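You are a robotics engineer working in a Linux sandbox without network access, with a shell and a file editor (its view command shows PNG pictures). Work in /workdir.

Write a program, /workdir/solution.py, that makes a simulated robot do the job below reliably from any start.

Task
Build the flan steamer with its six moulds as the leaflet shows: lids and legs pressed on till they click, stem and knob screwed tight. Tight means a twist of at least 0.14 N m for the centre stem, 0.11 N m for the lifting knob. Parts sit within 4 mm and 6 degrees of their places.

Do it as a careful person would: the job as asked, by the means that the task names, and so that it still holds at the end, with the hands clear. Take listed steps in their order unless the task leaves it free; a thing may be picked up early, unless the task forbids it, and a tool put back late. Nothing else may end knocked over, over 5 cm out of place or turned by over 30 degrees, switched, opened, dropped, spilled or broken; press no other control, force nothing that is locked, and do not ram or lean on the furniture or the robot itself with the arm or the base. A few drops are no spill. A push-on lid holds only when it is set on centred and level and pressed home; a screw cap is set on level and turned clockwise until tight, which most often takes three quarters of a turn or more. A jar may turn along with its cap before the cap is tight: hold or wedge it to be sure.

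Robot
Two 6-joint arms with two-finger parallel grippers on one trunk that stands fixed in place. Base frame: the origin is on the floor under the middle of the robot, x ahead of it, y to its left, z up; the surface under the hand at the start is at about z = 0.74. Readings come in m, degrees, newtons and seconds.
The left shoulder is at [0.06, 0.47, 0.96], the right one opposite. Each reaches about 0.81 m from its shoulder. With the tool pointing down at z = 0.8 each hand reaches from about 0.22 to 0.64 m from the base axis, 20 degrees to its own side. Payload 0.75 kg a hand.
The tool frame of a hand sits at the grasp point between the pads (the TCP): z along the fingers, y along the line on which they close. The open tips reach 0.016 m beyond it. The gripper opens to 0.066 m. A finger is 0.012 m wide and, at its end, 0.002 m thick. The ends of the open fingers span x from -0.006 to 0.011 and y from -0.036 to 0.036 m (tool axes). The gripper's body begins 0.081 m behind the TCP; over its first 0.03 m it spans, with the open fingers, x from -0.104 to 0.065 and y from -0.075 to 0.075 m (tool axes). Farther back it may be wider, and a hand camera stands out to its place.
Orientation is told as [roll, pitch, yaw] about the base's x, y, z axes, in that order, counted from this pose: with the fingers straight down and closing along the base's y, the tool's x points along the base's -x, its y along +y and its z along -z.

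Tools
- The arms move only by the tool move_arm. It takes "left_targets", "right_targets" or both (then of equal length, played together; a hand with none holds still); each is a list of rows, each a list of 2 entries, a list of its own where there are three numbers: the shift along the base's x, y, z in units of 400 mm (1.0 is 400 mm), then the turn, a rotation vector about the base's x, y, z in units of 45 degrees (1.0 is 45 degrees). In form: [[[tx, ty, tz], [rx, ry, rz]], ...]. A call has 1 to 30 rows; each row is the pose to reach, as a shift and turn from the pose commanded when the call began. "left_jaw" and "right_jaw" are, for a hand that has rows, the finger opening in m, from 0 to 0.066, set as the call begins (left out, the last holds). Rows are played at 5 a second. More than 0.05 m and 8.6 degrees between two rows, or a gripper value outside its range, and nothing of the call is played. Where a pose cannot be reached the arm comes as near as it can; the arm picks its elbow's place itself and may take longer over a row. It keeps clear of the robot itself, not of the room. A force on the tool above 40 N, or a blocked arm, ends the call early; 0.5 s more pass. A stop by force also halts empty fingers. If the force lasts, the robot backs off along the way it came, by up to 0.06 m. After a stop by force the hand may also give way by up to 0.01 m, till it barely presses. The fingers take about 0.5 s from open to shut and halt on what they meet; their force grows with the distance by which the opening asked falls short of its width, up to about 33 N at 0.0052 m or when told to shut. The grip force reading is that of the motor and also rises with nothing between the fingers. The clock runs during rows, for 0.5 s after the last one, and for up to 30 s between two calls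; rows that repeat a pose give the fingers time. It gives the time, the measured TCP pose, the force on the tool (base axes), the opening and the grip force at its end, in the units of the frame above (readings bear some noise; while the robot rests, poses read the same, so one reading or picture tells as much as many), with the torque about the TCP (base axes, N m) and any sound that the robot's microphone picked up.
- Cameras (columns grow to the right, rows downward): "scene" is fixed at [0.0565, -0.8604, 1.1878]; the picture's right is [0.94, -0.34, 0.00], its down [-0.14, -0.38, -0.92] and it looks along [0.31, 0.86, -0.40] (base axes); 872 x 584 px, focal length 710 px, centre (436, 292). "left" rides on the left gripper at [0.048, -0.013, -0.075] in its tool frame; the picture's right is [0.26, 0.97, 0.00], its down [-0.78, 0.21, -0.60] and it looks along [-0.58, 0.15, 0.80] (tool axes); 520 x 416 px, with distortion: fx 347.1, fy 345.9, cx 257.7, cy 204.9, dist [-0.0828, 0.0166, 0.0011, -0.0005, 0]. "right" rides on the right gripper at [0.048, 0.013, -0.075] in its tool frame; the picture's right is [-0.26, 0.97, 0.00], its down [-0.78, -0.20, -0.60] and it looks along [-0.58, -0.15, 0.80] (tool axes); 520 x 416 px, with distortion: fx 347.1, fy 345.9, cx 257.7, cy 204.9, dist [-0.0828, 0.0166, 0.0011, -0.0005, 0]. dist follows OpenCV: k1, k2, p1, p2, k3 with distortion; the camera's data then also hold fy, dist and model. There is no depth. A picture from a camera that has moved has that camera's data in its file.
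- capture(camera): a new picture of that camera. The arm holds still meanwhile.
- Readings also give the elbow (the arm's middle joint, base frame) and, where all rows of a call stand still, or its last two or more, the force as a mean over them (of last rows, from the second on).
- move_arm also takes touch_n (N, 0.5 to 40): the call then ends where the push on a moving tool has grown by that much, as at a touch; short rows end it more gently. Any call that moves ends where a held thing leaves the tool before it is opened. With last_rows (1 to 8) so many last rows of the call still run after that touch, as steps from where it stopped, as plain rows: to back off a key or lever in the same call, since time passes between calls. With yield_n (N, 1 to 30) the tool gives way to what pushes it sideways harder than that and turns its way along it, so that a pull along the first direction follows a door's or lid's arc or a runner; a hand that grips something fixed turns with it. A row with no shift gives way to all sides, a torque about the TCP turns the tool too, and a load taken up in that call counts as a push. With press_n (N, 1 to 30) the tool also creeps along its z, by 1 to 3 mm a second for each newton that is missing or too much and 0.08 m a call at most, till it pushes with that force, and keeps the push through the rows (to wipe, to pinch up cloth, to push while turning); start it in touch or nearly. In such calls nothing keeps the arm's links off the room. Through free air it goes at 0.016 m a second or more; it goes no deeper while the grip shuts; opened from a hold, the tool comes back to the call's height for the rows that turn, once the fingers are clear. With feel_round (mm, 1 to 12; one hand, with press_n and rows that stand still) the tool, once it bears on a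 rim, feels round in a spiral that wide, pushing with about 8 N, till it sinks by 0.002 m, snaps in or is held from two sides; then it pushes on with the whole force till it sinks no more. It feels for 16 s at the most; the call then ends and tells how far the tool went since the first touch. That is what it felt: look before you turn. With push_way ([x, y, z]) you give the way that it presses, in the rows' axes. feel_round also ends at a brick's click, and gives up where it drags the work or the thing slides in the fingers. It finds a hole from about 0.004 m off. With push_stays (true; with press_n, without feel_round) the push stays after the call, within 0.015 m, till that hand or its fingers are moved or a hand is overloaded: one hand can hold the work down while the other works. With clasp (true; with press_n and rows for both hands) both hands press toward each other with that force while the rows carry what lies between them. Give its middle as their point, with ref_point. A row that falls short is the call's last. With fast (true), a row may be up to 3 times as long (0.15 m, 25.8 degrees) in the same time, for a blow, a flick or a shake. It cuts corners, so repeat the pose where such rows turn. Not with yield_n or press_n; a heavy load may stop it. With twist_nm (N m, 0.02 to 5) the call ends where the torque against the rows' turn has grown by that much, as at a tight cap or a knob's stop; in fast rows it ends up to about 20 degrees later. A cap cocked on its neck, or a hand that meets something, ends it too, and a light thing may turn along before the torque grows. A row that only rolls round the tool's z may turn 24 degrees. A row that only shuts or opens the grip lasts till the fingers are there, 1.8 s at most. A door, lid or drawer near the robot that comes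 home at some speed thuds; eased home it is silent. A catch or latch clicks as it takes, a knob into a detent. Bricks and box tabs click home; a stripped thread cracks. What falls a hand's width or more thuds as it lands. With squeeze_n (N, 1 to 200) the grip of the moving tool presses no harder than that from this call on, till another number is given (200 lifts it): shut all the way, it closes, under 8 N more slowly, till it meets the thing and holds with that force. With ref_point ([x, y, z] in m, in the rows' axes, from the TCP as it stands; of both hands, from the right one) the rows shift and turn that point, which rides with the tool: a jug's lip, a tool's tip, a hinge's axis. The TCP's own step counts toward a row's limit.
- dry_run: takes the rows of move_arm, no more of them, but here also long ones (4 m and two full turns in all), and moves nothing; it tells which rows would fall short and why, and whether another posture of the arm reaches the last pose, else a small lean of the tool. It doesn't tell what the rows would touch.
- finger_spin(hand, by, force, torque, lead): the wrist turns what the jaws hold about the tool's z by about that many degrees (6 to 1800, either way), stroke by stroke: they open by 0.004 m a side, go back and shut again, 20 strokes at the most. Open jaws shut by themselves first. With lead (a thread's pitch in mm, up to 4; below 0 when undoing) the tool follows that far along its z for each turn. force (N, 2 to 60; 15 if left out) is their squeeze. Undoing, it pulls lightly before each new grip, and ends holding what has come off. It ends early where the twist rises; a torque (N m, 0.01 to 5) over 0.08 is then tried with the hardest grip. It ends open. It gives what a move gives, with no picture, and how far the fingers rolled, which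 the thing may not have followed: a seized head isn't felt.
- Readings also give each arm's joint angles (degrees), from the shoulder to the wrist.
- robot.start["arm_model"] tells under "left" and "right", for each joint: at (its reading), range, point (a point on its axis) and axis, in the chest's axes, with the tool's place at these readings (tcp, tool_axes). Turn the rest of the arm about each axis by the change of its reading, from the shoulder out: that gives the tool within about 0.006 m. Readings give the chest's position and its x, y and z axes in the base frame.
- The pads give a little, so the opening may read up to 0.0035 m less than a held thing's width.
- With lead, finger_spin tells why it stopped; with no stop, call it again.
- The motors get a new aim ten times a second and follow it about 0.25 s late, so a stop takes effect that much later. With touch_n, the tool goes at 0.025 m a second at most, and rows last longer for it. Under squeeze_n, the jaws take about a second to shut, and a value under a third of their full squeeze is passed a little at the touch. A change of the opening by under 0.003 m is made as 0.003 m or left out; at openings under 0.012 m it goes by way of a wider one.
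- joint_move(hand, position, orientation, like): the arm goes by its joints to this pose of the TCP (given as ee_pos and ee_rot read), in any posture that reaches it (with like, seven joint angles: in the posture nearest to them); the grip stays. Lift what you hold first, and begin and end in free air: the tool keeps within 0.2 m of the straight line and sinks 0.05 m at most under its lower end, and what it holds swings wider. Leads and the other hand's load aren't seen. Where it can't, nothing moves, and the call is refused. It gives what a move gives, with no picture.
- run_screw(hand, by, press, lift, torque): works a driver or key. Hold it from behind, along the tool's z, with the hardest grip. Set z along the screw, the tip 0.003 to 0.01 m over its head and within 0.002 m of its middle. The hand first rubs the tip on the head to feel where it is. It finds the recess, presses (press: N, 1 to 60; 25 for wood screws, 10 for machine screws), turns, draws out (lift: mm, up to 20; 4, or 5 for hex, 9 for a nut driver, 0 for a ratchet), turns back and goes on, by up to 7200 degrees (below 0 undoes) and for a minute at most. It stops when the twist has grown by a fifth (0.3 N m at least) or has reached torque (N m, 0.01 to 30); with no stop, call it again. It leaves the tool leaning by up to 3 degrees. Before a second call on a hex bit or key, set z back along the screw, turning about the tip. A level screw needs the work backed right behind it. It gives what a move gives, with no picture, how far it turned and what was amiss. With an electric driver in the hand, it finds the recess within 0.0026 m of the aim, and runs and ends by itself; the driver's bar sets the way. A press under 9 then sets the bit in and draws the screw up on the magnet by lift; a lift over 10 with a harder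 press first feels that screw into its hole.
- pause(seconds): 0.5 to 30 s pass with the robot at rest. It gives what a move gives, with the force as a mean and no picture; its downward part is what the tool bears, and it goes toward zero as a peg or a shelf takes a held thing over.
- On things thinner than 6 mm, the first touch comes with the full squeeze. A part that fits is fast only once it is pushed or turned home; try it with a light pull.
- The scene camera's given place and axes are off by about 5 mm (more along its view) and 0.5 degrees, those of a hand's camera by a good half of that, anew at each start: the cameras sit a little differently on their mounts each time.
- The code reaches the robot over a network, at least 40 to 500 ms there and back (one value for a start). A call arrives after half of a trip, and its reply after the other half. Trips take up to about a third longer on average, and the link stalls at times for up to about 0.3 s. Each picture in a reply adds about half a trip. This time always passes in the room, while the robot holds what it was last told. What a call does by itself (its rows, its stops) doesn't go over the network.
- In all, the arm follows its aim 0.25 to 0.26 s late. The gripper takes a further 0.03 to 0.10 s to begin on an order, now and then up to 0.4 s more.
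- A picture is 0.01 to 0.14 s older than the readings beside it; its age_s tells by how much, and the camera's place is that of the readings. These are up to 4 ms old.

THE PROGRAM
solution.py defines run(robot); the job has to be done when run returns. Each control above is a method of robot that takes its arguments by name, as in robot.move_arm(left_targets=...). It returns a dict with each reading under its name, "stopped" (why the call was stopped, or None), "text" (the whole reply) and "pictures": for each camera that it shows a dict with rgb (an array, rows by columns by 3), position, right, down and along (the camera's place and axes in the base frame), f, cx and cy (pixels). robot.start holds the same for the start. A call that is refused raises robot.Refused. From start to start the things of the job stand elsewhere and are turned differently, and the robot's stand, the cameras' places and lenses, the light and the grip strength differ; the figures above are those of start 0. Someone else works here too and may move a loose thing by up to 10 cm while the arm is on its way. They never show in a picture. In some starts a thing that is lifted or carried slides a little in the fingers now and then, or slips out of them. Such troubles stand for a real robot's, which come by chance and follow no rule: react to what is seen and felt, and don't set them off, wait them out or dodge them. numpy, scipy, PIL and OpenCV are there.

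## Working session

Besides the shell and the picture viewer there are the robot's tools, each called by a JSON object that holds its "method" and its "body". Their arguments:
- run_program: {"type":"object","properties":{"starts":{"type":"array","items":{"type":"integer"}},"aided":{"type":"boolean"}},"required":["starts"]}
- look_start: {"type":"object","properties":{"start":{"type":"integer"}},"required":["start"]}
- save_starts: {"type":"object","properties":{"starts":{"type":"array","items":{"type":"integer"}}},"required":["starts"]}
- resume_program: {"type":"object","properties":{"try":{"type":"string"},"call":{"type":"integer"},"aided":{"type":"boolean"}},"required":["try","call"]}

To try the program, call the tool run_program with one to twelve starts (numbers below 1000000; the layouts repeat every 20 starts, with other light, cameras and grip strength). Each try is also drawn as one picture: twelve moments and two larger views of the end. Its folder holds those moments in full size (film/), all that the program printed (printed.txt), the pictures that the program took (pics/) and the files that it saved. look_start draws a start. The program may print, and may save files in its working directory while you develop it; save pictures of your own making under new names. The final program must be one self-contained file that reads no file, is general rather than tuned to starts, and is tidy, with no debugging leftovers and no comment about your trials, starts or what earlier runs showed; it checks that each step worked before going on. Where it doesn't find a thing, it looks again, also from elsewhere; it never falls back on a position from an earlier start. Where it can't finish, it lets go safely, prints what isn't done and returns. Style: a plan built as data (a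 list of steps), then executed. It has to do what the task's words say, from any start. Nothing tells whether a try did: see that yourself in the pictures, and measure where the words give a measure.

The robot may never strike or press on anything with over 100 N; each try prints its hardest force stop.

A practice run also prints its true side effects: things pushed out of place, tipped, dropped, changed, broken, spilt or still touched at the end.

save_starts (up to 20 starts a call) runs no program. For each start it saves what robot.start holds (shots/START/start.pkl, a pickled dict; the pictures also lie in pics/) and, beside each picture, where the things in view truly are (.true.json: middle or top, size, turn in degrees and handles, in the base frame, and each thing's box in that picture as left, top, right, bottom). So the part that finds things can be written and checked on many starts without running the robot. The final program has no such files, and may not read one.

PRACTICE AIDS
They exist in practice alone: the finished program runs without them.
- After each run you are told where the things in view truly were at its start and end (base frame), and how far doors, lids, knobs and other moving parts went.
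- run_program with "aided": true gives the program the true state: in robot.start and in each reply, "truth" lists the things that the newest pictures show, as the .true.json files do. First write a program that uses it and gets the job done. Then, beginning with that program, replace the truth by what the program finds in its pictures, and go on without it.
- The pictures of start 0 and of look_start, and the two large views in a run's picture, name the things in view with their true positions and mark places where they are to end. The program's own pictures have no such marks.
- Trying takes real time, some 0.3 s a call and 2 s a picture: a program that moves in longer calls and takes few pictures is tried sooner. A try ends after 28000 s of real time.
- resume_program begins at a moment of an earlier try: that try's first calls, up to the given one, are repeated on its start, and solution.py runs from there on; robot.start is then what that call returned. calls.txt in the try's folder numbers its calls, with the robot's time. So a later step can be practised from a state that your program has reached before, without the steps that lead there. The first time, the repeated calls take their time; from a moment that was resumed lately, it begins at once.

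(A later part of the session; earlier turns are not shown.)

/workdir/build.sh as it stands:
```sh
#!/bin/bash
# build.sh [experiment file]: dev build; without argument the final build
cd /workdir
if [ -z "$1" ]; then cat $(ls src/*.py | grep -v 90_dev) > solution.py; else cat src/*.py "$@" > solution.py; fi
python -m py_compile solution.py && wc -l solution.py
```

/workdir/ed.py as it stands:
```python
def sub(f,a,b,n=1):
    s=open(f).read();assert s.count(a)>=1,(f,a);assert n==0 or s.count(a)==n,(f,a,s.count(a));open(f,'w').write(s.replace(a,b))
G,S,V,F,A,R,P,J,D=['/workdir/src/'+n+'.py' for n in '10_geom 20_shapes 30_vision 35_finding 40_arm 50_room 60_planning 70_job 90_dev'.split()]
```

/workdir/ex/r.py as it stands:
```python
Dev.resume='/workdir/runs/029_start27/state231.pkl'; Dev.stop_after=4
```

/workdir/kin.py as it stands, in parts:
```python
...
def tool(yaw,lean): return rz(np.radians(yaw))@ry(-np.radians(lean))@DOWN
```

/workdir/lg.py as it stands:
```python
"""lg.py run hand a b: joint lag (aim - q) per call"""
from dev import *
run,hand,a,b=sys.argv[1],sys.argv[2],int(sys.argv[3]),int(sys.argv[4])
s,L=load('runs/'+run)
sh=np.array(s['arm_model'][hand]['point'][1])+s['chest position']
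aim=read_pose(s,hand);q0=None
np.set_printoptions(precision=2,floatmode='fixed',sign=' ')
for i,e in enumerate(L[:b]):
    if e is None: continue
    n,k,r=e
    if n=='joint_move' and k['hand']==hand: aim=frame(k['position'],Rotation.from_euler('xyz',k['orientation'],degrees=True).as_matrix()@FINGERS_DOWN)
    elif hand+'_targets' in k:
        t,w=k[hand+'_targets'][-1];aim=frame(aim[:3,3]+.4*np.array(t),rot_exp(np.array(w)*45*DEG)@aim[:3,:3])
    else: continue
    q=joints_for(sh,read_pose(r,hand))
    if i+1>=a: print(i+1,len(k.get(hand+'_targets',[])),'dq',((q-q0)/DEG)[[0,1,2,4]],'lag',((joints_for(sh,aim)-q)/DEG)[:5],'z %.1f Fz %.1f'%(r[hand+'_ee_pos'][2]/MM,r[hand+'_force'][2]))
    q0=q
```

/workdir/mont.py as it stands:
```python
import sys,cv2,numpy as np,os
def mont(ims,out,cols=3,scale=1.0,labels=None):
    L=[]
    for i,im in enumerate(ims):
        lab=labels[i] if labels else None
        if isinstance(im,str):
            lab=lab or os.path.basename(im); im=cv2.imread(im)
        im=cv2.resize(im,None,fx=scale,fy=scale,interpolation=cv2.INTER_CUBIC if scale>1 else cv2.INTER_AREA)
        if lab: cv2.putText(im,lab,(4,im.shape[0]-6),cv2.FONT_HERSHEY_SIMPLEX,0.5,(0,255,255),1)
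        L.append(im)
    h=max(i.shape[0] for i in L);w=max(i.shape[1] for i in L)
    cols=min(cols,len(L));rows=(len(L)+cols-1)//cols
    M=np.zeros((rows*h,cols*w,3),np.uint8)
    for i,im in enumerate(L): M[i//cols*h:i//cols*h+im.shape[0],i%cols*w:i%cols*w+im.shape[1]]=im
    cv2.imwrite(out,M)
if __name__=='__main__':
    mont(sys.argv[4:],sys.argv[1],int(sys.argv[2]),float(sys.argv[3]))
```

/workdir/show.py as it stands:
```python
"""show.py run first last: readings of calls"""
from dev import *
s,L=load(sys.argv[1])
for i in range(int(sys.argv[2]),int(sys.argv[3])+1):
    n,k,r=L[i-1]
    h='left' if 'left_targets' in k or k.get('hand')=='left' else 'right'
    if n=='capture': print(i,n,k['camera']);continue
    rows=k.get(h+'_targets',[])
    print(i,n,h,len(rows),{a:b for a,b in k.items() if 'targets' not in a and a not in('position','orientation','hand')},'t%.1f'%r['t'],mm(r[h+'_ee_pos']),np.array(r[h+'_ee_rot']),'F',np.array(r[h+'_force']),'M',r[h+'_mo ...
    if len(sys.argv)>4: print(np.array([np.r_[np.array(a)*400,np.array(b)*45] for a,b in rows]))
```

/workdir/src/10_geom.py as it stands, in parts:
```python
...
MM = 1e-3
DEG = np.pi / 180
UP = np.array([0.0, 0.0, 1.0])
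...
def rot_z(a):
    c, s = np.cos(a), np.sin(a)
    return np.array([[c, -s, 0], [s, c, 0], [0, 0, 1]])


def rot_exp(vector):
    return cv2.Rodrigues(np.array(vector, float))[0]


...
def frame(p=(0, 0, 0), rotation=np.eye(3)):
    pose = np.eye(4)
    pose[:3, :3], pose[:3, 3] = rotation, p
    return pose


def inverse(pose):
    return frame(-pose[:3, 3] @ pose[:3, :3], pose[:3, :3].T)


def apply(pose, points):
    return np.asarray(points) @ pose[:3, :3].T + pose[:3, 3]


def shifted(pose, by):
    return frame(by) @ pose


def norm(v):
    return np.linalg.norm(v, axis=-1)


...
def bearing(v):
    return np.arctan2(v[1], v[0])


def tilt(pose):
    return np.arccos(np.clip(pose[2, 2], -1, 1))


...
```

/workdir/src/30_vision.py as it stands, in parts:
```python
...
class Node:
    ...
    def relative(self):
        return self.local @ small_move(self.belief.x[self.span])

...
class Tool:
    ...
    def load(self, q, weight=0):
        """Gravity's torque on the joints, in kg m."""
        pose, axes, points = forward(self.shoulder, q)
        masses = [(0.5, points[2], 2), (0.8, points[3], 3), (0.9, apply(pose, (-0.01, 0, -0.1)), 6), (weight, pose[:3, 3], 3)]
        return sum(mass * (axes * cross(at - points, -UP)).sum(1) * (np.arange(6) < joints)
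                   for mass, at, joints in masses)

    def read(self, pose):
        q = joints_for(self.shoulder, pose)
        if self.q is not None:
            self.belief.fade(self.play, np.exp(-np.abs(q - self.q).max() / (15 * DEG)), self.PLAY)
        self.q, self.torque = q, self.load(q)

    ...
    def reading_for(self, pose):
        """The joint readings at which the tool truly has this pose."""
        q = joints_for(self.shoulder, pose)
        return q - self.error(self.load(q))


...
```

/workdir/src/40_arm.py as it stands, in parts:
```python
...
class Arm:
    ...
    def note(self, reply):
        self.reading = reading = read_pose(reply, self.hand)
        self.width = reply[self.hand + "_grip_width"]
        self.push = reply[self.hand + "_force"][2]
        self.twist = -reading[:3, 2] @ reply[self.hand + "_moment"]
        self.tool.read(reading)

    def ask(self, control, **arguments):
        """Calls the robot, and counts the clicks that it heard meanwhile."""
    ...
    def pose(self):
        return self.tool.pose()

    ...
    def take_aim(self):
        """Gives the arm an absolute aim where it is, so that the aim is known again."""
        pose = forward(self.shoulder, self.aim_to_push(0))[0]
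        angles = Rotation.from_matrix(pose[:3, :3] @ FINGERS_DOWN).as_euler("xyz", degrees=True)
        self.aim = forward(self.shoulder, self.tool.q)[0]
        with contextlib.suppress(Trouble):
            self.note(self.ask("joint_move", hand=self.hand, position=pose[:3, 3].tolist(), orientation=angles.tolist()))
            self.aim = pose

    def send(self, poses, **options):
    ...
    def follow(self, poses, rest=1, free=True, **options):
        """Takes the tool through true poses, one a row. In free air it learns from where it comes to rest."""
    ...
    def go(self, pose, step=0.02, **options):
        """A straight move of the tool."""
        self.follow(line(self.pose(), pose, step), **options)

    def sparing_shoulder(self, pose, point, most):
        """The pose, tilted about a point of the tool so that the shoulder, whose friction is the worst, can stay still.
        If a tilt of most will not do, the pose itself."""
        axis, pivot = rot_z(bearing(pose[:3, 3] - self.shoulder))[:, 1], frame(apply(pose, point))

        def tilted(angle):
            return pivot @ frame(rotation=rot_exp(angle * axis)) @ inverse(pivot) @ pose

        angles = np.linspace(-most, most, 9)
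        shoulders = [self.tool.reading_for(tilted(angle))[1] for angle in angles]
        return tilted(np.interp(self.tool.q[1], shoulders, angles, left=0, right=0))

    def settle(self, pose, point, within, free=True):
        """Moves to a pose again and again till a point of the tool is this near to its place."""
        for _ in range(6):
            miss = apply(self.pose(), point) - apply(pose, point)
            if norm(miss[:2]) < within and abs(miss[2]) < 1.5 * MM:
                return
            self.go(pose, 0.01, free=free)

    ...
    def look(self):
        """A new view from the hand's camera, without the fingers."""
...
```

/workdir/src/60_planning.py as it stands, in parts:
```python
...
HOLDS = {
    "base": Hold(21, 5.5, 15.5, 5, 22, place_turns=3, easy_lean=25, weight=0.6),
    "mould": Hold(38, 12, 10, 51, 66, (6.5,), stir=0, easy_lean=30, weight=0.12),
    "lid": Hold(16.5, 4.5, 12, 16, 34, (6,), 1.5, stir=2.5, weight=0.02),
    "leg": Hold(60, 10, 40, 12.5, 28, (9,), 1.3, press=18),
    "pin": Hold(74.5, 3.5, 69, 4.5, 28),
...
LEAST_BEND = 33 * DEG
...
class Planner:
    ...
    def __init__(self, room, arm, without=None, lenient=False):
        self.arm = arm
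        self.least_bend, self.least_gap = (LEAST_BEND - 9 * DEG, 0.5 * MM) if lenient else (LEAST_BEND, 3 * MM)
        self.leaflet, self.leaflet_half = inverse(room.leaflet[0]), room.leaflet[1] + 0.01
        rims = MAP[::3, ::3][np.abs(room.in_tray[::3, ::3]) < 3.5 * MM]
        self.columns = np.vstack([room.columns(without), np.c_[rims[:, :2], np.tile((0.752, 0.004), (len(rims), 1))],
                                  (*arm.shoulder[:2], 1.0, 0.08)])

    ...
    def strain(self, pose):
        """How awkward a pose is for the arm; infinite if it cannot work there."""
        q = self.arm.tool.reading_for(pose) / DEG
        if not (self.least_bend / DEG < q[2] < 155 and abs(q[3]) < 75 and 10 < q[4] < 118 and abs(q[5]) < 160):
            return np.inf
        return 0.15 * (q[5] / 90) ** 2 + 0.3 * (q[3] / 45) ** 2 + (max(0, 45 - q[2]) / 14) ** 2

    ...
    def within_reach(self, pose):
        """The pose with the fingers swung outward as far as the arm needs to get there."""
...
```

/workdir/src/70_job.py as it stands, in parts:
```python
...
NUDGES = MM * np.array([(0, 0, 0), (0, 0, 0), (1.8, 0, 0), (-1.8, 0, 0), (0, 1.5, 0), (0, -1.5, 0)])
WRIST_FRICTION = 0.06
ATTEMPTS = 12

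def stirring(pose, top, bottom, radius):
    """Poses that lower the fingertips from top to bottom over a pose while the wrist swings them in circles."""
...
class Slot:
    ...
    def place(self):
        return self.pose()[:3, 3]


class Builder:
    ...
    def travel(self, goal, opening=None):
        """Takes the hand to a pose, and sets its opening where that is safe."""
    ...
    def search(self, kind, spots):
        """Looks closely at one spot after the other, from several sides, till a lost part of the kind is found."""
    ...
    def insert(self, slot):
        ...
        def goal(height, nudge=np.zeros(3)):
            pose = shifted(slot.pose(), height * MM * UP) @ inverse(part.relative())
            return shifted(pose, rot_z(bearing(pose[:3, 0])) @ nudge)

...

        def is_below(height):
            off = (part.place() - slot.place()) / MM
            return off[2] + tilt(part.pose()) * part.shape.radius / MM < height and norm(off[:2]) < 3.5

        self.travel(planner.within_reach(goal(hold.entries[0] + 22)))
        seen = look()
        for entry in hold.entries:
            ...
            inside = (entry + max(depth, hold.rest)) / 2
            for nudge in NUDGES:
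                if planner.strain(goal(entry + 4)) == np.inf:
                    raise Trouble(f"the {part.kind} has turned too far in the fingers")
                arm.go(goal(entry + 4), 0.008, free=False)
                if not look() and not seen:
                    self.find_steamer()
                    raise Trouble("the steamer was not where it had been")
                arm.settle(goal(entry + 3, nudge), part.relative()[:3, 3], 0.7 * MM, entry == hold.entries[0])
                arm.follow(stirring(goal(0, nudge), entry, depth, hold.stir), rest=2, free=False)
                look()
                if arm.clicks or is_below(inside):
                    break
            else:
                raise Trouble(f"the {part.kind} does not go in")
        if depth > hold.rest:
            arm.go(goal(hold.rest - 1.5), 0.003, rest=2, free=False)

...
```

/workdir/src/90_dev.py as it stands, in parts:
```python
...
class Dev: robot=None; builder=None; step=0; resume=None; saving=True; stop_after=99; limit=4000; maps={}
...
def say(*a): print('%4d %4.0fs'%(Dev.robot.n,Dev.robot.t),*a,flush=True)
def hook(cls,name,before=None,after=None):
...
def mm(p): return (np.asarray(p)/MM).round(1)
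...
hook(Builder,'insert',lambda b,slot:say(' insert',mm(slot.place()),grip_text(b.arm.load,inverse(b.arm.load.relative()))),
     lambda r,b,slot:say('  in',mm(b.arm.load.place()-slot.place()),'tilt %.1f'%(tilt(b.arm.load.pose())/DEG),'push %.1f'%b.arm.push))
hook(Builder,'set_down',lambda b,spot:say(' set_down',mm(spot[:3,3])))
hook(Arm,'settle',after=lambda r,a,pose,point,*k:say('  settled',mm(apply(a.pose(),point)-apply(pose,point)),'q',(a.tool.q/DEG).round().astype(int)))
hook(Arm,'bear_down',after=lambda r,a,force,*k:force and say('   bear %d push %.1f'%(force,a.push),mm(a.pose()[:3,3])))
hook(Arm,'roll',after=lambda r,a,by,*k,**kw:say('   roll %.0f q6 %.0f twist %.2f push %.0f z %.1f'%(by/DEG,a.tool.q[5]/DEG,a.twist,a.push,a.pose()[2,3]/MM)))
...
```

```bash
cd /workdir; cat > st2.py <<'E'
"""tries per insertion by forearm slope"""
import glob,re,collections,numpy as np,sys
B=collections.defaultdict(list)
for f in sorted(sum((glob.glob('runs/%s_*/log.txt'%r) for r in sys.argv[1:]),[])):
    kind=None;cur=None
    for l in open(f):
        if '=====' in l: kind=l.split()[4]
        if ' insert ' in l: cur=[]
        elif cur is not None and 'settled' in l: cur.append([int(x) for x in re.findall(r'-?\d+',l.split('q [')[1])])
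        elif cur is not None and (re.search(r's   in \[',l) or l[0].isalpha()):
            if cur: B[kind,'level' if cur[0][1]+cur[0][2]<100 else 'steep'].append(len(cur)+(100 if l[0].isalpha() else 0))
            cur=None
for k in sorted(B): print(k,sorted(collections.Counter(B[k]).items()))
E
python st2.py 029 031; R=runs/031_start48; awk '/===== put_on knob/{f=1} f' $R/log.txt | grep -v "sight" | head -24 | cut -c1-100;  R=runs/031_start58; awk '/===== put_on knob/{f=1} /===== tighten knob/{f=0} f' $R/log.txt | cut -c1-100 | sed -n 6,34p
```

```text
('knob', 'level') [(1, 18), (2, 2), (106, 13)]
('leg', 'level') [(1, 13), (101, 2)]
('leg', 'steep') [(1, 64), (2, 1)]
('lid', 'level') [(1, 29)]
('lid', 'steep') [(1, 98)]
('mould', 'level') [(1, 19)]
('mould', 'steep') [(1, 107)]
('shelf', 'level') [(1, 5)]
('shelf', 'steep') [(1, 16)]
('stem', 'level') [(2, 11), (3, 3), (4, 2), (5, 1), (6, 1), (7, 2), (102, 1), (106, 14)]
 800 1479s ===== put_on knob cpu 294
 800 1479s take knob right [ 423.3 -276.6  744.3] yaw 18 lean 8
 811 1495s   settled [2.1 1.6 0.5] q [ 29  27 112  -4  34  16]
 812 1497s   closed 38.5
 813 1499s  insert [363.5  23.9 899. ] yaw 19 lean 9
 823 1514s   settled [2.2 2.1 0.6] q [59 45 43 -3 85  7]
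 833 1532s   settled [1.7 2.2 0.3] q [59 45 43 -3 85  7]
 839 1544s   settled [0.4 0.4 0.5] q [59 44 44 -3 85  7]
 843 1553s   settled [ 0.3  0.5 -0.4] q [59 45 43 -3 85  7]
 853 1571s   settled [1.3 1.2 1.6] q [59 45 44 -3 84  7]
 863 1589s   settled [1.3 1.1 1.5] q [59 45 43 -3 85  7]
put_on knob: the knob does not go in
 866 1598s  set_down [ 352. -168.  744.]
 873 1615s take knob right [ 356.4 -163.7  744.7] yaw 14 lean 8
 880 1624s   settled [ 0.8  0.5 -0.8] q [ 48  30 107  -9  39  42]
 881 1626s   closed 38.5
 882 1628s  insert [362.9  24.8 899.2] yaw 15 lean 8
 892 1643s   settled [ 0.9  0.7 -0.6] q [59 45 43 -2 85  7]
 902 1661s   settled [2.7 2.3 3.4] q [59 45 43 -3 85  7]
 908 1673s   settled [ 0.3  0.5 -0.6] q [59 45 44 -3 85  7]
 918 1690s   settled [ 0.7  0.2 -1.5] q [59 47 41 -2 87  7]
 928 1707s   settled [1.2 0.2 1.1] q [59 45 44 -3 85  7]
 935 1721s   settled [-0.4  0.1 -0.7] q [59 45 44 -2 85  7]
put_on knob: the knob does not go in
1025 2261s   closed 38.6
1026 2263s  insert [403.7  45.7 902.6] yaw 83 lean 20
1028 2269s    sight knob 1 s0.1 0.54 [ 8.7  0.5 26.6]
1028 2269s    sight knob 1 s3.0 0.54 [ 9.1  0.1 27.1]
1028 2269s    sight knob 1 s2.5 0.55 [ 9.1  0.1 27.1]
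1028 2269s    sight base 18 s2.0 0.71 [400.9  43.2 739.6]
1030 2277s    sight knob 1 s0.1 0.51 [ 8.7  0.5 26.6]
1030 2277s    sight knob 1 s3.0 0.48 [ 8.7  0.5 26.6]
1030 2277s    sight knob 1 s2.5 0.49 [ 8.7  0.5 26.6]
1030 2277s    sight base 18 s2.0 0.74 [400.7  43.5 739.6]
1036 2293s   settled [ 0.5  0.2 -0.6] q [55 45 45  2 74 -1]
1038 2300s    sight knob 1 s0.1 0.40 [ 8.7  0.5 26.6]
1038 2300s    sight knob 1 s3.0 0.48 [ 8.7  0.5 26.6]
1038 2300s    sight knob 1 s2.5 0.48 [ 8.7  0.5 26.6]
1038 2300s    sight base 18 s2.0 0.72 [401.6  44.9 739.6]
1038 2300s   in [-1.2 -1.6  5.4] tilt 0.9 push 11.6
1042 2313s    sight base 18 s2.0 0.73 [401.1  44.7 739.6]
1042 2313s    sight knob 1 s0.0 0.64 [ -1.5  -2.3 151.8]
put_on knob: the knob does not sit in its place
1045 2323s take knob left [400.6  43.7 907.4] yaw -34 lean 4
1048 2329s    sight knob 1 s3.0 0.81 [401.5  46.4 908.8]
1050 2333s    sight knob 1 s0.7 0.78 [401.6  46.1 908.6]
1055 2341s   settled [ 0.5  0.7 -0.9] q [-53  39  55   2  80 -12]
1056 2342s   closed 38.6
1057 2344s  insert [402.2  45.8 902.5] yaw -34 lean 4
1059 2347s    sight knob 1 s0.1 0.68 [ 4.9 -0.3 28.4]
1059 2347s    sight base 18 s2.0 0.64 [399.5  48.7 739.7]
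1061 2350s    sight knob 1 s0.1 0.71 [ 4.9 -0.3 28.3]
1061 2350s    sight base 18 s2.0 0.65 [399.4  49.2 739.7]
```

```bash
cd /workdir; python lg.py 031_start48 right 814 937 | awk '$2>20' | cut -c1-130; python lg.py 031_start48 right 836 845 | cut -c1-130; grep "sight knob" runs/031_start48/log.txt | sed -n 3,12p | cut -c1-80; python - <<'E'
import cv2,numpy as np,glob
F=[f for f in sorted(glob.glob('/workdir/runs/031_start48/v08*.jpg')) if int(f[-8:-4])>=815][:9];print([f[-8:-4] for f in F])
ims=[cv2.resize(cv2.imread(f)[170:416,130:430],None,fx=1.7,fy=1.7,interpolation=cv2.INTER_CUBIC) for f in (F[0],F[1],F[2],F[4],F[6],F[8])]
cv2.imwrite('/workdir/tmp/m.png',np.vstack([np.hstack(ims[:3]),np.hstack(ims[3:])]))
E
```

```text
824 29 dq [ 0.19 -0.59  1.55 -1.05] lag [ 0.08 -3.02  1.10  0.26 -0.70] z 938.6 Fz -0.6
834 29 dq [ 0.12 -0.85  2.18 -1.62] lag [ 0.10 -2.97  0.90  0.26 -0.70] z 937.9 Fz 3.9
840 29 dq [-0.15 -0.55  1.72 -1.90] lag [-0.08 -2.89  0.76  0.34 -0.35] z 938.0 Fz 0.5
844 29 dq [-0.02 -0.55  1.10 -1.22] lag [ 0.05 -2.99  1.40  0.40 -0.83] z 940.4 Fz 0.5
854 29 dq [ 0.04 -0.33  1.44 -1.41] lag [ 0.04 -2.94  1.11  0.45 -0.53] z 937.9 Fz 1.3
864 29 dq [-0.08 -0.51  1.75 -1.75] lag [ 0.02 -3.08  1.13  0.39 -0.71] z 938.2 Fz 1.3
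893 29 dq [ 0.16 -0.12  0.47 -0.85] lag [ 0.04 -3.14  1.52  0.16 -0.83] z 937.9 Fz 0.0
903 29 dq [ 0.09 -0.19  1.28 -0.89] lag [-0.02 -2.87  1.32  0.44 -0.75] z 938.1 Fz 2.7
909 28 dq [-0.19 -0.23  0.86 -1.24] lag [-0.02 -3.00  1.18  0.33 -0.61] z 937.1 Fz 4.1
919 29 dq [-0.01 -0.93  2.00 -2.49] lag [-0.05 -3.02  1.07  0.34 -0.32] z 937.2 Fz 4.0
929 29 dq [ 0.02  0.39 -0.01 -0.79] lag [ 0.04 -3.14  1.48  0.37 -0.63] z 937.1 Fz 4.5
936 29 dq [-0.19 -0.55  1.46 -1.58] lag [ 0.01 -2.94  0.96  0.37 -0.71] z 937.2 Fz -0.5
836 3 dq [-0.02  1.13 -2.70  2.06] lag [ 0.10 -1.22  0.42  0.19 -0.16] z 940.9 Fz -3.6
838 3 dq [ 0.01 -1.01  1.97 -1.34] lag [ 0.05 -3.61  0.84  0.31 -0.19] z 940.5 Fz 2.3
839 3 dq [ 0.01 -0.21  0.19  0.43] lag [-0.20 -3.43  0.69  0.42 -0.07] z 941.4 Fz 0.7
840 29 dq [-0.15 -0.55  1.72 -1.90] lag [-0.08 -2.89  0.76  0.34 -0.35] z 938.0 Fz 0.5
842 3 dq [ 0.07  1.68 -3.62  2.41] lag [ 0.17 -1.37  0.62  0.17 -0.24] z 940.5 Fz -2.6
844 29 dq [-0.02 -0.55  1.10 -1.22] lag [ 0.05 -2.99  1.40  0.40 -0.83] z 940.4 Fz 0.5
 815 1503s    sight knob 1 s0.1 0.80 [ 8.1  0.6 28.4]
 817 1506s    sight knob 1 s0.1 0.77 [ 8.1  0.6 28.4]
 825 1521s    sight knob 1 s0.1 0.77 [ 8.1  0.6 28.4]
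 827 1523s    sight knob 1 s0.1 0.78 [ 8.1  0.7 28.4]
 835 1538s    sight knob 1 s0.1 0.79 [ 8.1  0.7 28.3]
 837 1540s    sight knob 1 s0.1 0.76 [ 8.2  0.7 28.4]
 841 1550s    sight knob 1 s0.1 0.78 [ 8.2  0.7 28.3]
 843 1553s    sight knob 1 s0.1 0.77 [ 8.2  0.7 28.3]
 845 1560s    sight knob 1 s0.1 0.78 [ 8.2  0.7 28.3]
 847 1563s    sight knob 1 s0.1 0.77 [ 8.2  0.7 28.3]
['0815', '0817', '0825', '0827', '0835', '0837', '0841', '0843', '0845']
```

View /workdir/tmp/m.png

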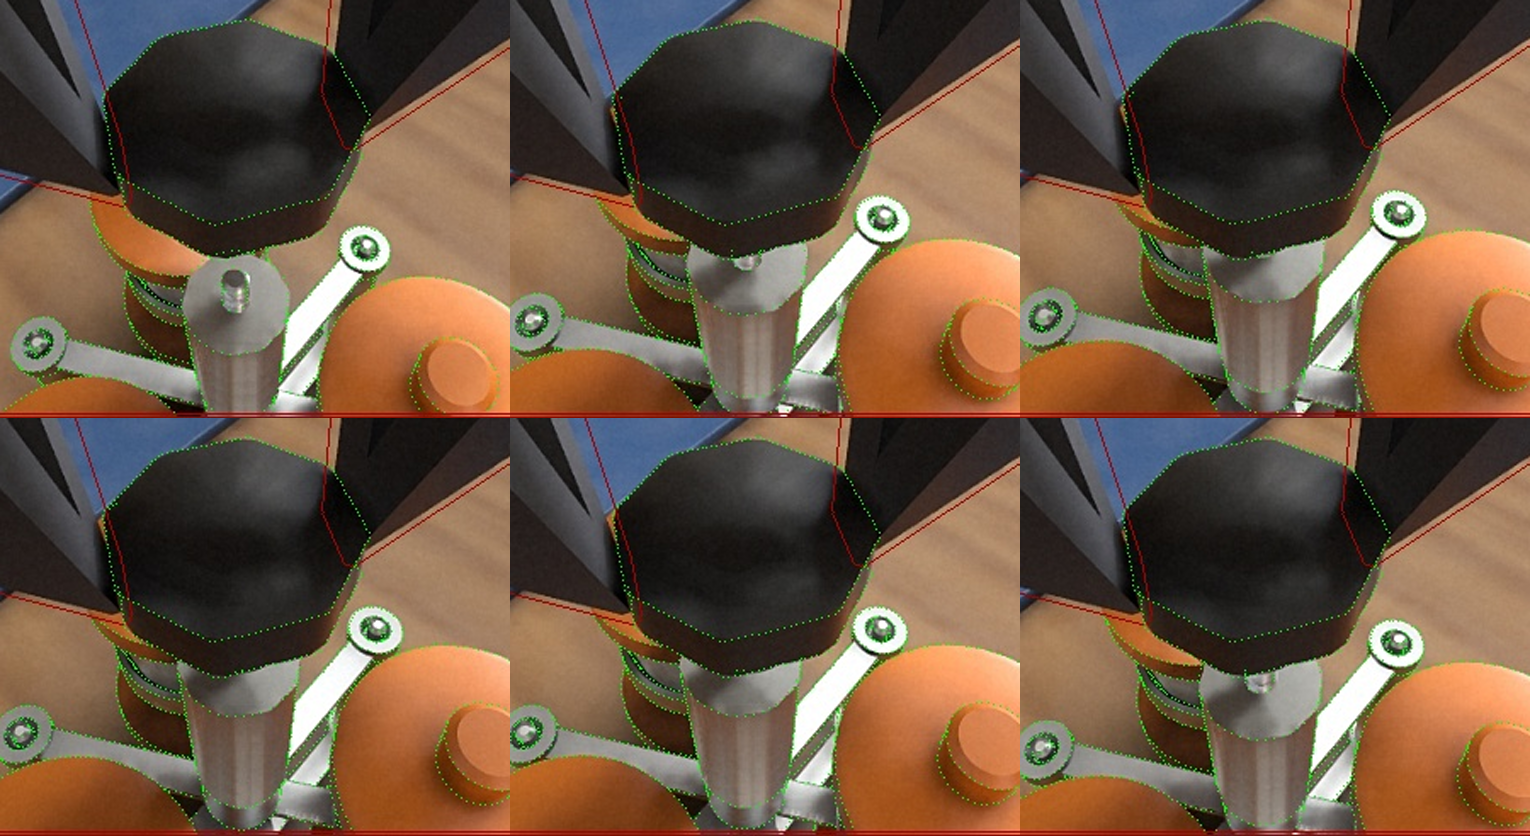

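```bash
cd /workdir; python - <<'E'
from ed import *
s=open(A).read()
a=s.index('    def sparing_shoulder');b=s.index('    def settle(')
s=s[:a]+'''    def sink(self, poses, point):
        """A short way down. Where the forearm is about level, the shoulder's friction would spoil it:
        then the shoulder stays still, and the tool tilts a little about a point of it instead."""
        axis, angles = rot_z(bearing(poses[0][:3, 3] - self.shoulder))[:, 1], np.linspace(-1.5, 1.5, 11) * DEG

        def tilted(pose, angle):
            pivot = frame(apply(pose, point))
            return pivot @ frame(rotation=rot_exp(angle * axis)) @ inverse(pivot) @ pose

        def sparing(pose):
            shoulders = [self.tool.reading_for(tilted(pose, angle))[1] for angle in angles]
            return tilted(pose, np.interp(self.tool.q[1], shoulders, angles))

        self.follow(map(sparing, poses) if self.tool.q[1:3].sum() < 97 * DEG else poses, rest=2, free=False)

'''+s[b:]
open(A,'w').write(s)
sub(A,'''        self.width = reply[self.hand + "_grip_width"]
''','''        self.posture = list(reply[self.hand + "_joint angles"])
        self.width = reply[self.hand + "_grip_width"]
''')
sub(A,'''            self.note(self.ask("joint_move", hand=self.hand, position=pose[:3, 3].tolist(), orientation=angles.tolist()))
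''','''            self.note(self.ask("joint_move", hand=self.hand, position=pose[:3, 3].tolist(),
                               orientation=angles.tolist(), like=self.posture))
''')
sub(J,'''        def is_below(height):
            off = (part.place() - slot.place()) / MM
            return off[2] + tilt(part.pose()) * part.shape.radius / MM < height and norm(off[:2]) < 3.5

        self.travel(planner.within_reach(goal(hold.entries[0] + 22)))
''','''        def height():
            return ((part.place() - slot.place())[2] + tilt(part.pose()) * part.shape.radius) / MM

        self.travel(planner.within_reach(goal(hold.entries[0] + 22)))
        arm.take_aim()
''')
sub(J,'''                arm.settle(goal(entry + 3, nudge), part.relative()[:3, 3], 0.7 * MM, entry == hold.entries[0])
                arm.follow(stirring(goal(0, nudge), entry, depth, hold.stir), rest=2, free=False)
                look()
                if arm.clicks or is_below(inside):
                    break
''','''                tip = part.relative()[:3, 3]
                arm.settle(goal(entry + 3, nudge), tip, 0.7 * MM, entry == hold.entries[0])
                arm.sink(stirring(goal(0, nudge), entry, depth, hold.stir), tip)
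                if height() > inside and arm.push < TOUCH and not arm.clicks:
                    arm.sink(stirring(goal(-min(height() - depth, 5), nudge), entry, depth, hold.stir), tip)
                look()
                if arm.clicks or height() < inside and norm((part.place() - slot.place())[:2]) < 3.5 * MM:
                    break
''')
sub(J,'''WRIST_FRICTION = 0.06
''','''TOUCH = 6  # the least push, in N as read, that is more than the joints' friction
WRIST_FRICTION = 0.06
''')
sub(D,'''hook(Arm,'bear_down\'''','''hook(Arm,'sink',after=lambda r,a,poses,point:say('  sunk',mm(apply(a.pose(),point)-apply(poses[-1],point)),'push %.1f'%a.push))
hook(Arm,'bear_down\'''')
E
cat > ex/e22.py <<'E'
Dev.stop_after=6
_ins=Builder.insert
def _exp(b,slot):
    for k in range(8):
        t=Dev.robot.n
        try: _ins(b,slot); print('ok',Dev.robot.n-t)
        except Trouble as e: print('bad',e)
        h=(b.arm.load.place()-slot.place())[2]
        b.arm.go(shifted(slot.pose(),(HOLDS[b.arm.load.kind].entries[0]+8)*MM*UP)@inverse(b.arm.load.relative()),0.008,free=False)
    raise KeyboardInterrupt
Builder.insert=_exp
Builder.stand_back=lambda b:None
E
echo "Dev.resume='/workdir/runs/031_start26/state351.pkl'" > ex/r.py; ./build.sh ex/e22.py ex/r.py;  R=runs/031_start48; grep -B14 -m1 "turned too far" $R/log.txt | cut -c1-100
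```

```text
1944 solution.py
 201  374s    sight leg 1 s3.0 0.88 [ 567.  -313.9  744.1]
 201  374s    sight stem 1 s3.0 0.82 [ 481.9 -314.6  744. ]
 203  377s    sight leg 1 s0.7 0.88 [ 532.  -270.1  744. ]
 204  379s   settled [-0.2 -0.  -0.7] q [ 26  49  62  -8  81 150]
 205  380s   closed 12.5
 206  382s  insert [434.6  26.7 752.4] yaw -120 lean 12
 208  388s    sight leg 1 s0.1 0.84 [14.2 -0.5 65.7]
 208  388s    sight base 7 s2.0 0.80 [367.2  29.4 739.4]
 210  391s    sight leg 1 s0.1 0.80 [14.3 -0.4 65.5]
 210  391s    sight base 7 s2.0 0.81 [367.3  29.4 739.4]
 212  394s   settled [-0.5 -0.5  0.7] q [53 58 41  1 72 -4]
 214  400s    sight leg 1 s0.1 0.30 [14.3 -0.4 65.5]
 214  400s    sight leg 1 s3.0 0.69 [ 7.6 -1.5 66.8]
 214  400s    sight base 7 s2.0 0.82 [366.5  29.7 739.2]
put_on leg: the leg has turned too far in the fingers
```

{"method": "resume_program", "body": {"try": "031_start26", "call": 351, "aided": true}}

```text
start 26: the program ran to its end; ended at 1044 s after 134 calls; force stops 0; side effects: flan stem is still touched; picture: runs/033_start26/film.png
truly, at the start (base frame, m): steamer base middle [0.536, 0.0, 0.753], turned -102.0 degrees; pudding mould middle [0.753, 0.394, 0.761], turned -83.0 degrees; pudding mould middle [0.567, 0.353, 0.765], turned -8.0 degrees; pudding mould middle [0.683, 0.305, 0.761], turned 76.0 degrees; pudding mould middle [0.449, 0.276, 0.765], turned 80.0 degrees; pudding mould middle [0.464, 0.475, 0.761], turned -110.0 degrees; pudding mould middle [0.49, 0.178, 0.765], turned -76.0 degrees; steamer shelf middle [0.539, -0.205, 0.756], turned -90.0 degrees; mould lid middle [0.373, 0.387, 0.755], turned -90.0 degrees; mould lid middle [0.373, 0.295, 0.755], turned -90.0 degrees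; mould lid middle [0.373, 0.203, 0.755], turned -90.0 degrees; mould lid middle [0.373, -0.163, 0.755], turned -90.0 degrees; mould lid middle [0.373, -0.255, 0.755], turned -90.0 degrees; mould lid middle [0.351, -0.361, 0.755], turned 127.0 degrees; shelf leg middle [0.595, -0.323, 0.782], turned -90.0 degrees; shelf leg middle [0.56, -0.367, 0.782], turned -90.0 degrees
truly, at the end (base frame, m): steamer base middle [0.345, -0.043, 0.755], turned -87.0 degrees; pudding mould middle [0.753, 0.394, 0.761], turned -83.0 degrees; pudding mould middle [0.567, 0.353, 0.765], turned -8.0 degrees; pudding mould middle [0.683, 0.305, 0.761], turned 76.0 degrees; pudding mould middle [0.368, 0.005, 0.774], turned 42.0 degrees; pudding mould middle [0.373, -0.086, 0.776], turned -174.0 degrees; pudding mould middle [0.293, -0.045, 0.775], turned -109.0 degrees; steamer shelf middle [0.345, -0.041, 0.835], turned -87.0 degrees; mould lid middle [0.368, 0.005, 0.801], turned -133.0 degrees; mould lid middle [0.373, -0.085, 0.803], turned -117.0 degrees; mould lid middle [0.373, 0.203, 0.755], turned -90.0 degrees; mould lid middle [0.373, -0.164, 0.755], turned -90.0 degrees; mould lid middle [0.373, -0.256, 0.755], turned -90.0 degrees; mould lid middle [0.293, -0.044, 0.802], turned 115.0 degrees; shelf leg middle [0.314, -0.102, 0.794], turned -57.0 degrees; shelf leg middle [0.308, 0.015, 0.792], turned -27.0 degrees
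ok 17
ok 16
ok 14
ok 14
...10
ok 14
Traceback (most recent call last):
KeyboardInterrupt
```

```bash
cd /workdir; grep "sunk\|  in \[\|sight base" runs/033_start26/log.txt | awk '/sight base/{b=$0; next} {print substr($0,1,70), substr(b,35,40)}' | head -60
```

```text
 368  743s   sunk [-0.5 -0.5 -2.8] push 1.6 .72 [356.9 -20.5 738.6]
 374  758s   sunk [-0.3 -1.  -1.3] push 2.7 .76 [356.  -21.8 738.1]
 376  766s   in [ 0.6 -0.   4. ] tilt 0.1 push 10.5 .78 [356.  -21.6 738. ]
 383  783s   sunk [-0.1 -0.5  2. ] push 1.6 .62 [355.6 -21.6 738.8]
 391  800s   sunk [-0.7 -1.1 -0.1] push 2.0 .66 [354.2 -23.  738.1]
 393  808s   in [ 0.4 -0.7  4.2] tilt 0.2 push 8.3 .73 [353.9 -23.5 738. ]
 400  824s   sunk [ 0.9 -0.9  0.5] push 1.3 .61 [353.1 -25.9 738.9]
 406  838s   sunk [-0.5 -1.  -2.1] push 0.9 .70 [352.5 -27.5 738.8]
 408  848s   in [ 0.3 -0.4  3.2] tilt 0.1 push 13.1 .69 [352.4 -27.8 738.7]
 416  865s   sunk [-0.1 -1.8  0.7] push 2.1 .64 [350.4 -30.4 739.4]
 421  880s   sunk [-0.4 -0.3 -0.1] push 1.9 .68 [349.7 -32.1 739.1]
 423  889s   in [ 0.2 -0.7  3. ] tilt 0.3 push 9.1 .76 [349.3 -32.1 738.8]
 430  906s   sunk [-0.2  1.5  4.5] push 4.2 .65 [348.4 -34.1 739.5]
 431  913s   sunk [-0.5 -0.8 -0.1] push 1.8 .65 [348.4 -34.1 739.5]
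 437  927s   sunk [-1.1 -0.8 -1.1] push 0.0 .69 [347.4 -35.9 739. ]
 439  936s   in [0.2 0.1 3.6] tilt 0.1 push 0.5 .78 [347.  -36.3 738.5]
 446  953s   sunk [-0.2  0.4  1.3] push 0.9 .70 [346.  -37.  738.9]
 451  966s   sunk [-0.7 -0.1 -0.5] push 1.7 .74 [346.1 -37.3 738.6]
 453  968s   in [ 1.  -0.   3.6] tilt 0.3 push 5.8 .76 [345.6 -37.6 738.3]
 461  986s   sunk [-0.8  0.2 -0.1] push 1.9 .67 [344.9 -39.  739.2]
 467 1000s   sunk [-0.6 -0.4 -0.3] push 0.8 .66 [344.1 -40.  739. ]
 469 1003s   in [ 0.5 -0.1  2.9] tilt 0.3 push 7.0 .76 [343.8 -40.6 738.7]
 477 1021s   sunk [ 0.6 -0.1  0.4] push 1.8 .64 [343.1 -41.  739.7]
 482 1034s   sunk [-1.4 -1.4 -0.9] push 0.7 .65 [342.4 -41.7 739.6]
 484 1040s   in [ 0.4 -0.2  3.2] tilt 0.2 push 4.9 .76 [341.8 -42.1 738.9]
```

```bash
cd /workdir; R=runs/031_start38; grep -B8 -A8 -m1 "was stopped" $R/log.txt | cut -c1-260; grep -B7 -m1 "^put_on knob" $R/log.txt | cut -c1-120
```

```text
 508 1127s    sight base 13 s2.0 0.80 [398.5  40.1 740.4]
 509 1130s   in [-0.2 -0.6 -0. ] tilt 0.5 push 0.8
 513 1136s    sight base 13 s2.0 0.79 [398.2  40.4 740.4]
 513 1136s    sight mould 1 s0.0 0.91 [25.9 45.5  3.2]
 513 1136s   seated [-0.4  0.  -0.4]
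 513 1136s take mould left [779.8 373.2 739.9] yaw -15 lean 42
 515 1144s    sight mould 1 s3.0 0.99 [786.6 372.4 739.5]
  #516 move_arm   left hand out of reach, approached as far as the arm can: row 5 (row 5: joint 2 at its end (1 is at the shoulder); short by 0.013 m and 1.0 degrees)
put_on mould: a move was stopped
 519 1152s take mould left [786.6 372.4 739.5] yaw -15 lean 48
 521 1156s    sight mould 1 s3.0 0.95 [785.9 372.2 739.3]
 523 1160s    sight mould 1 s0.7 0.78 [786.8 371.9 739.2]
 524 1162s   settled [-0.7  0.7 -1.2] q [ -8  69  39 -15  23  27]
 525 1164s   closed 52.2
 526 1166s  insert [346.5  42.3 826.2] yaw -15 lean 48
 529 1176s    sight mould 1 s0.1 0.08 [30.8 -0.1 30.9]
 529 1176s    sight mould 1 s3.0 0.70 [28.3 -0.9 28. ]
 692 1522s    sight knob 1 s0.1 0.60 [ 7.4  0.2 28. ]
 692 1522s    sight base 18 s2.0 0.81 [398.9  39.4 740.2]
 694 1525s    sight knob 1 s0.1 0.59 [ 7.4  0.2 28. ]
 694 1525s    sight base 18 s2.0 0.83 [398.8  39.5 740.2]
 700 1536s   settled [-0.3 -0.7 -0.5] q [54 47 41  2 80  1]
 702 1543s    sight knob 1 s0.1 0.57 [ 7.4  0.2 28. ]
 702 1543s    sight base 18 s2.0 0.80 [398.9  39.4 740.1]
put_on knob: the knob does not go in
```

```bash
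cd /workdir; python - <<'E'
from dev import *
s,L=load('runs/031_start38')
print(s['arm_model']['left']['range'],s['arm_model']['left']['at'])
E
python show.py runs/031_start38 514 517 | cut -c1-200;  cat runs/0{29,31}_*/log.txt | grep settled | sed 's/.*q \[//; s/\]//' | awk '{print $2}' | sort -n | tail -8 | tr '\n' ' '
```

```text
[[-175.0, 175.0], [-104.0, 70.0], [0.0, 0.0], [2.0, 178.0], [-175.0, 175.0], [-105.0, 126.0], [-175.0, 175.0]] [39.85, 4.42, 0.0, 90.39, 0.11, 85.8, 39.7]
514 move_arm left 25 {} t1144.4 [782.8 355.4 833.3] [  7.9 -43.6 -25.7] F [-15.7   1.5   1.8] M [-0.05, -0.18, 0.01] w65.9 q [  8  66  34   8  36 -19]
515 capture left
516 move_arm left 7 {} t1147.7 [787.6 354.7 819.8] [  8.1 -44.8 -26.1] F [-18.5   1.3   6.5] M [0.06, 0.19, -0.01] w65.9 q [  8  68  32   9  35 -20]
517 joint_move left 0 {} t1148.9 [788.5 354.4 825.4] [  8.2 -44.9 -26.3] F [-8.   1.   0.6] M [-0.04, -0.11, -0.01] w65.9 q [  8  68  32   9  35 -20]
64 64 65 65 66 69 69 70 
```

```bash
cd /workdir; python - <<'E'
from ed import *
sub(P,'''        self.least_bend, self.least_gap = (LEAST_BEND - 9 * DEG, 0.5 * MM) if lenient else (LEAST_BEND, 3 * MM)
''','''        self.least_bend, self.least_gap = (LEAST_BEND - 9 * DEG, 0.5 * MM) if lenient else (LEAST_BEND, 3 * MM)
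        self.most_stoop = 69.5 if lenient else 68
''')
sub(P,'''        if not (self.least_bend / DEG < q[2] < 155 and abs(q[3]) < 75 and 10 < q[4] < 118 and abs(q[5]) < 160):
''','''        if not (q[1] < self.most_stoop and self.least_bend / DEG < q[2] < 155
                and abs(q[3]) < 75 and 10 < q[4] < 118 and abs(q[5]) < 160):
''')
E
cat p1.py | head -50; time python p1.py 2>&1 | tail -25 | cut -c1-220
```

```text
"""Offline planner test on the 20 layouts."""
from dev import *
import io,contextlib
class Fake:
    def __init__(s,n): s.start=pickle.load(open('shots/%d/start.pkl'%n,'rb'))
def go(n):
  with contextlib.redirect_stdout(io.StringIO()) as o:
    T=truth(n);b=Builder(Fake(n));room=b.room;dice=np.random.default_rng(n)
    off=max([t[1] for t in T if t[0]=='leg'],key=lambda p:p[0])-(.509,-.379,0);off[2]=0
    box=lambda x0,x1,y0,y1:np.array([((np.array([x,y,0])+off-MAP[0,0])/GRID)[1::-1] for x,y in((x0,y0),(x1,y0),(x1,y1),(x0,y1))]).round().astype(np.int32)
    trays=[box(.225,.55,.095,.385),box(.225,.55,-.46,-.165)]
    room.in_tray=depth_inside(trays);room.in_table=depth_inside([cv2.convexHull(np.vstack(trays))[:,0]])
    room.leaflet=frame(off+(.62,-.04,.74)),.205
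    for k,c,yaw in T:
        k={'lifting knob':'knob','centre stem':'stem'}.get(k,k)
        p=next((p for p in room.lost if p.kind==k),None)
        if p is None: continue
        p.put(None,frame((*c[:2],room.floor(c)[0]),rot_z((yaw+90)*DEG)),np.zeros(6));room.lost.remove(p);room.parts.append(p)
    print('L%d'%n,'lost',[p.kind for p in room.lost],end=' ')
    for a in b.arms:
        a.camera.local=inverse(a.reading)@picture_pose(a.robot.start['pictures'][a.hand])
        def follow(poses,a=a,**k):
            for p in poses:
                if a.tool.reading_for(p)[2]<25*DEG: print('!reach',end=' ')
            a.reading=poses[-1];a.tool.read(poses[-1]);a.width=a.width
        a.follow=follow;a.set_jaw=lambda w,rows=2,a=a:setattr(a,'width',w);follow([hand_pose(a,*REST)])
    def take(part,grip):
        a=b.arm;b.travel(shifted(part.pose()@grip,HOVER*UP),HOLDS[part.kind].opening*MM);a.go(part.pose()@grip)
        print(part.kind[:2]+a.hand[0].upper()+grip_text(part,grip).split()[-1],end=' ')
        part.put(a.tool,inverse(a.pose())@part.pose(),np.zeros(6));a.load=part;b.rise(.025)
    def put(slot):
        a=b.arm;part=a.load;turn=b.turn_for(slot.pose());slot=Slot(slot.carrier,slot.local@turn)
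        g=slot.pose()@inverse(part.relative());b.travel(shifted(g,(HOLDS[part.kind].entries[0]+22)*MM*UP));a.go(g)
        part.put(slot.carrier,slot.local,np.zeros(6));a.load=None;b.rise(.035)
    b.take=take;b.set_down=lambda spot:(print('down',(spot[:2,3]/MM).round().astype(int),end=' '),put(Slot(None,spot)))
    t0=time.time()
    try:
        b.set_up(None)
        for step in PLAN:
            if step.action=='put_on':
                while slots:=b.open_slots(step): put(b.fetch(step.kind,slots))
            if step.action=='tighten':
                p=[p for p in room.parts if p.kind==step.kind][0]
                print('q3',[int(a.tool.reading_for(frame(p.place())@grip_pose(HOLDS[p.kind],0,0,0))[2]/DEG) for a in b.arms],end=' ')
    except Exception as e: print('FAIL',repr(e),traceback.format_exc()[-300:] if not isinstance(e,Trouble) else '',end=' ')
    print('%.0fs'%(time.time()-t0),end='')
  return o.getvalue()
if __name__=='__main__':
    from multiprocessing import Pool
    for o in Pool(2).imap(go,[int(x) for x in sys.argv[1:]] or range(20)): print(o)
L0 lost [] baR0 down [302 -16] moL8 moL0 moL0 liR0 liL0 liR0 leR-8 leR0 leR0 shR0 stR0 q3 [69, 57] moL8 moL4 moL8 liL0 liR0 liL0 knR0 q3 [64, 51] 4s
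L1 lost [] baR16 down [310 -16] moL8 moL0 moL0 liR0 liL0 liR0 leR-8 leR0 leR0 shR0 stR0 q3 [68, 55] moL12 moL4 moL4 liL0 liR0 liL0 knR0 q3 [62, 49] 4s
L2 lost [] baR12 down [360 -36] moL16 moL0 moL0 liR0 liL0 liR0 leR-8 leR0 leR0 shR0 stR0 q3 [64, 26] moL20 moL16 moL54 liL-4 liR0 liL4 knR0 q3 [58, 11] 5s
L3 lost [] baR0 down [360 -88] moL30 moL12 moL8 liR0 liL8 liR0 leR-8 leR0 leR0 shR0 stR0 q3 [79, 11] moL36 moL25 moL36 liL12 liR0 liL30 knR0 q3 [74, 11] 4s
L4 lost [] baL16 down [360 -18] moL16 moL0 moL0 liL0 liR-8 liR4 leR-8 leR0 leR0 shR0 stR4 q3 [57, 40] moL16 moL8 moL36 liL0 liL0 liR-4 knR0 q3 [51, 30] 5s
L5 lost [] baR8 down [310 -16] moL8 moL0 moL0 liL0 liR-12 liR0 leR-8 leR0 leR0 shR0 stR0 q3 [68, 55] moL12 moL4 moL4 liL0 liR0 liL0 knR0 q3 [62, 49] 4s
L6 lost [] baR25 down [360 -18] moL16 moL0 moL0 liR0 liL0 liL12 leR-8 leR0 leR0 shR0 stR4 q3 [58, 40] moL16 moL20 moL36 liR0 liL0 liR-4 knR0 q3 [51, 29] 5s
L7 lost [] baR4 down [302 -18] moL8 moL0 moL0 liR0 liL0 liR0 leR-8 leR0 leR0 shR0 stR0 q3 [70, 56] moL8 moL4 moL4 liL0 liR0 liL0 knR0 q3 [65, 50] 4s
L8 lost [] baL4 down [360  28] moL4 moL0 moL0 liL0 liR0 liL0 leR12 leR12 leR0 shR4 stR12 q3 [33, 61] moL8 moL4 moL12 liR0 liL0 liR-4 knR8 q3 [14, 55] 4s
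L9 lost [] baR4 down [310 -18] moL8 moL0 moL0 liR0 liL0 liR0 leR-8 leR0 leR0 shR0 stR0 q3 [68, 55] moL12 moL4 moL42 liL0 liR0 liL0 knR0 q3 [63, 48] 4s
L10 lost [] baR0 down [302 -16] moL8 moL0 moL0 liR-4 liL0 liR0 leR-8 leR0 leR0 shR0 stR0 q3 [69, 57] moL8 moL4 moL4 liL0 liR0 liL0 knR0 q3 [64, 51] 4s
L11 lost [] baR16 down [310 -16] moL8 moL0 moL0 liR0 liL0 liR0 leR-8 leR0 leR0 shR0 stR0 q3 [68, 55] moL12 moL8 moL8 liL0 liR0 liL0 knR0 q3 [62, 49] 4s
L12 lost [] baR0 down [302 -36] moL12 moL0 moL0 liR0 liL0 liR0 leR-8 leR0 leR0 shR0 stR0 q3 [75, 48] moL12 moL4 moL8 liL0 liR0 liL-8 knR0 q3 [71, 40] 4s
L13 lost [] baR8 down [310 -18] moL8 moL0 moL0 liR0 liL0 liR0 leR-8 leR0 leR0 shR0 stR0 q3 [68, 55] moL12 moL4 moL4 liL0 liR0 liL0 knR0 q3 [63, 48] 3s
L14 lost [] baR8 down [310 -16] moL8 moL0 moL0 liL0 liR0 liR0 leR-8 leR0 leR0 shR0 stR0 q3 [68, 56] moL12 moL4 moL36 liL0 liR0 liL0 knR0 q3 [62, 49] 4s
L15 lost [] baR12 down [310 -16] moL8 moL0 moL0 liR0 liL0 liR0 leR-8 leR0 leR0 shR0 stR0 q3 [68, 55] moL12 moL4 moL4 liL0 liR0 liL0 knR0 q3 [62, 49] 4s
L16 lost [] baR20 down [360 -36] moL16 moL0 moL0 liR0 liL0 liR0 leR-8 leR0 leR0 shR0 stR0 q3 [64, 25] moL20 moL16 moL16 liL0 liR0 liL-4 knR0 q3 [58, 11] 4s
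L17 lost [] baL12 down [360  28] moL4 moL0 moL0 liL0 liR0 liL0 leR12 leR12 leR0 shR4 stR12 q3 [33, 61] moL8 moL20 moL20 liR0 liL0 liR0 knR8 q3 [11, 55] 4s
L18 lost [] baL20 down [410  46] moL8 moL0 moL0 liL0 liR8 liL0 leR25 leR20 leR12 shR12 stR25 q3 [11, 54] moL12 moL8 moL54 liR8 liL0 liR12 knR20 q3 [11, 47] 5s
L19 lost [] baR0 down [310 -36] moL12 moL0 moL0 liR0 liL0 liR0 leR-8 leR0 leR0 shR0 stR0 q3 [74, 46] moL16 moL4 moL8 liL0 liR0 liL-8 knR0 q3 [69, 38] 4s
real	0m41.116s
user	1m18.485s
sys	0m2.003s
```

```bash
cd /workdir; ./build.sh ex/none.py
```

```text
1934 solution.py
```

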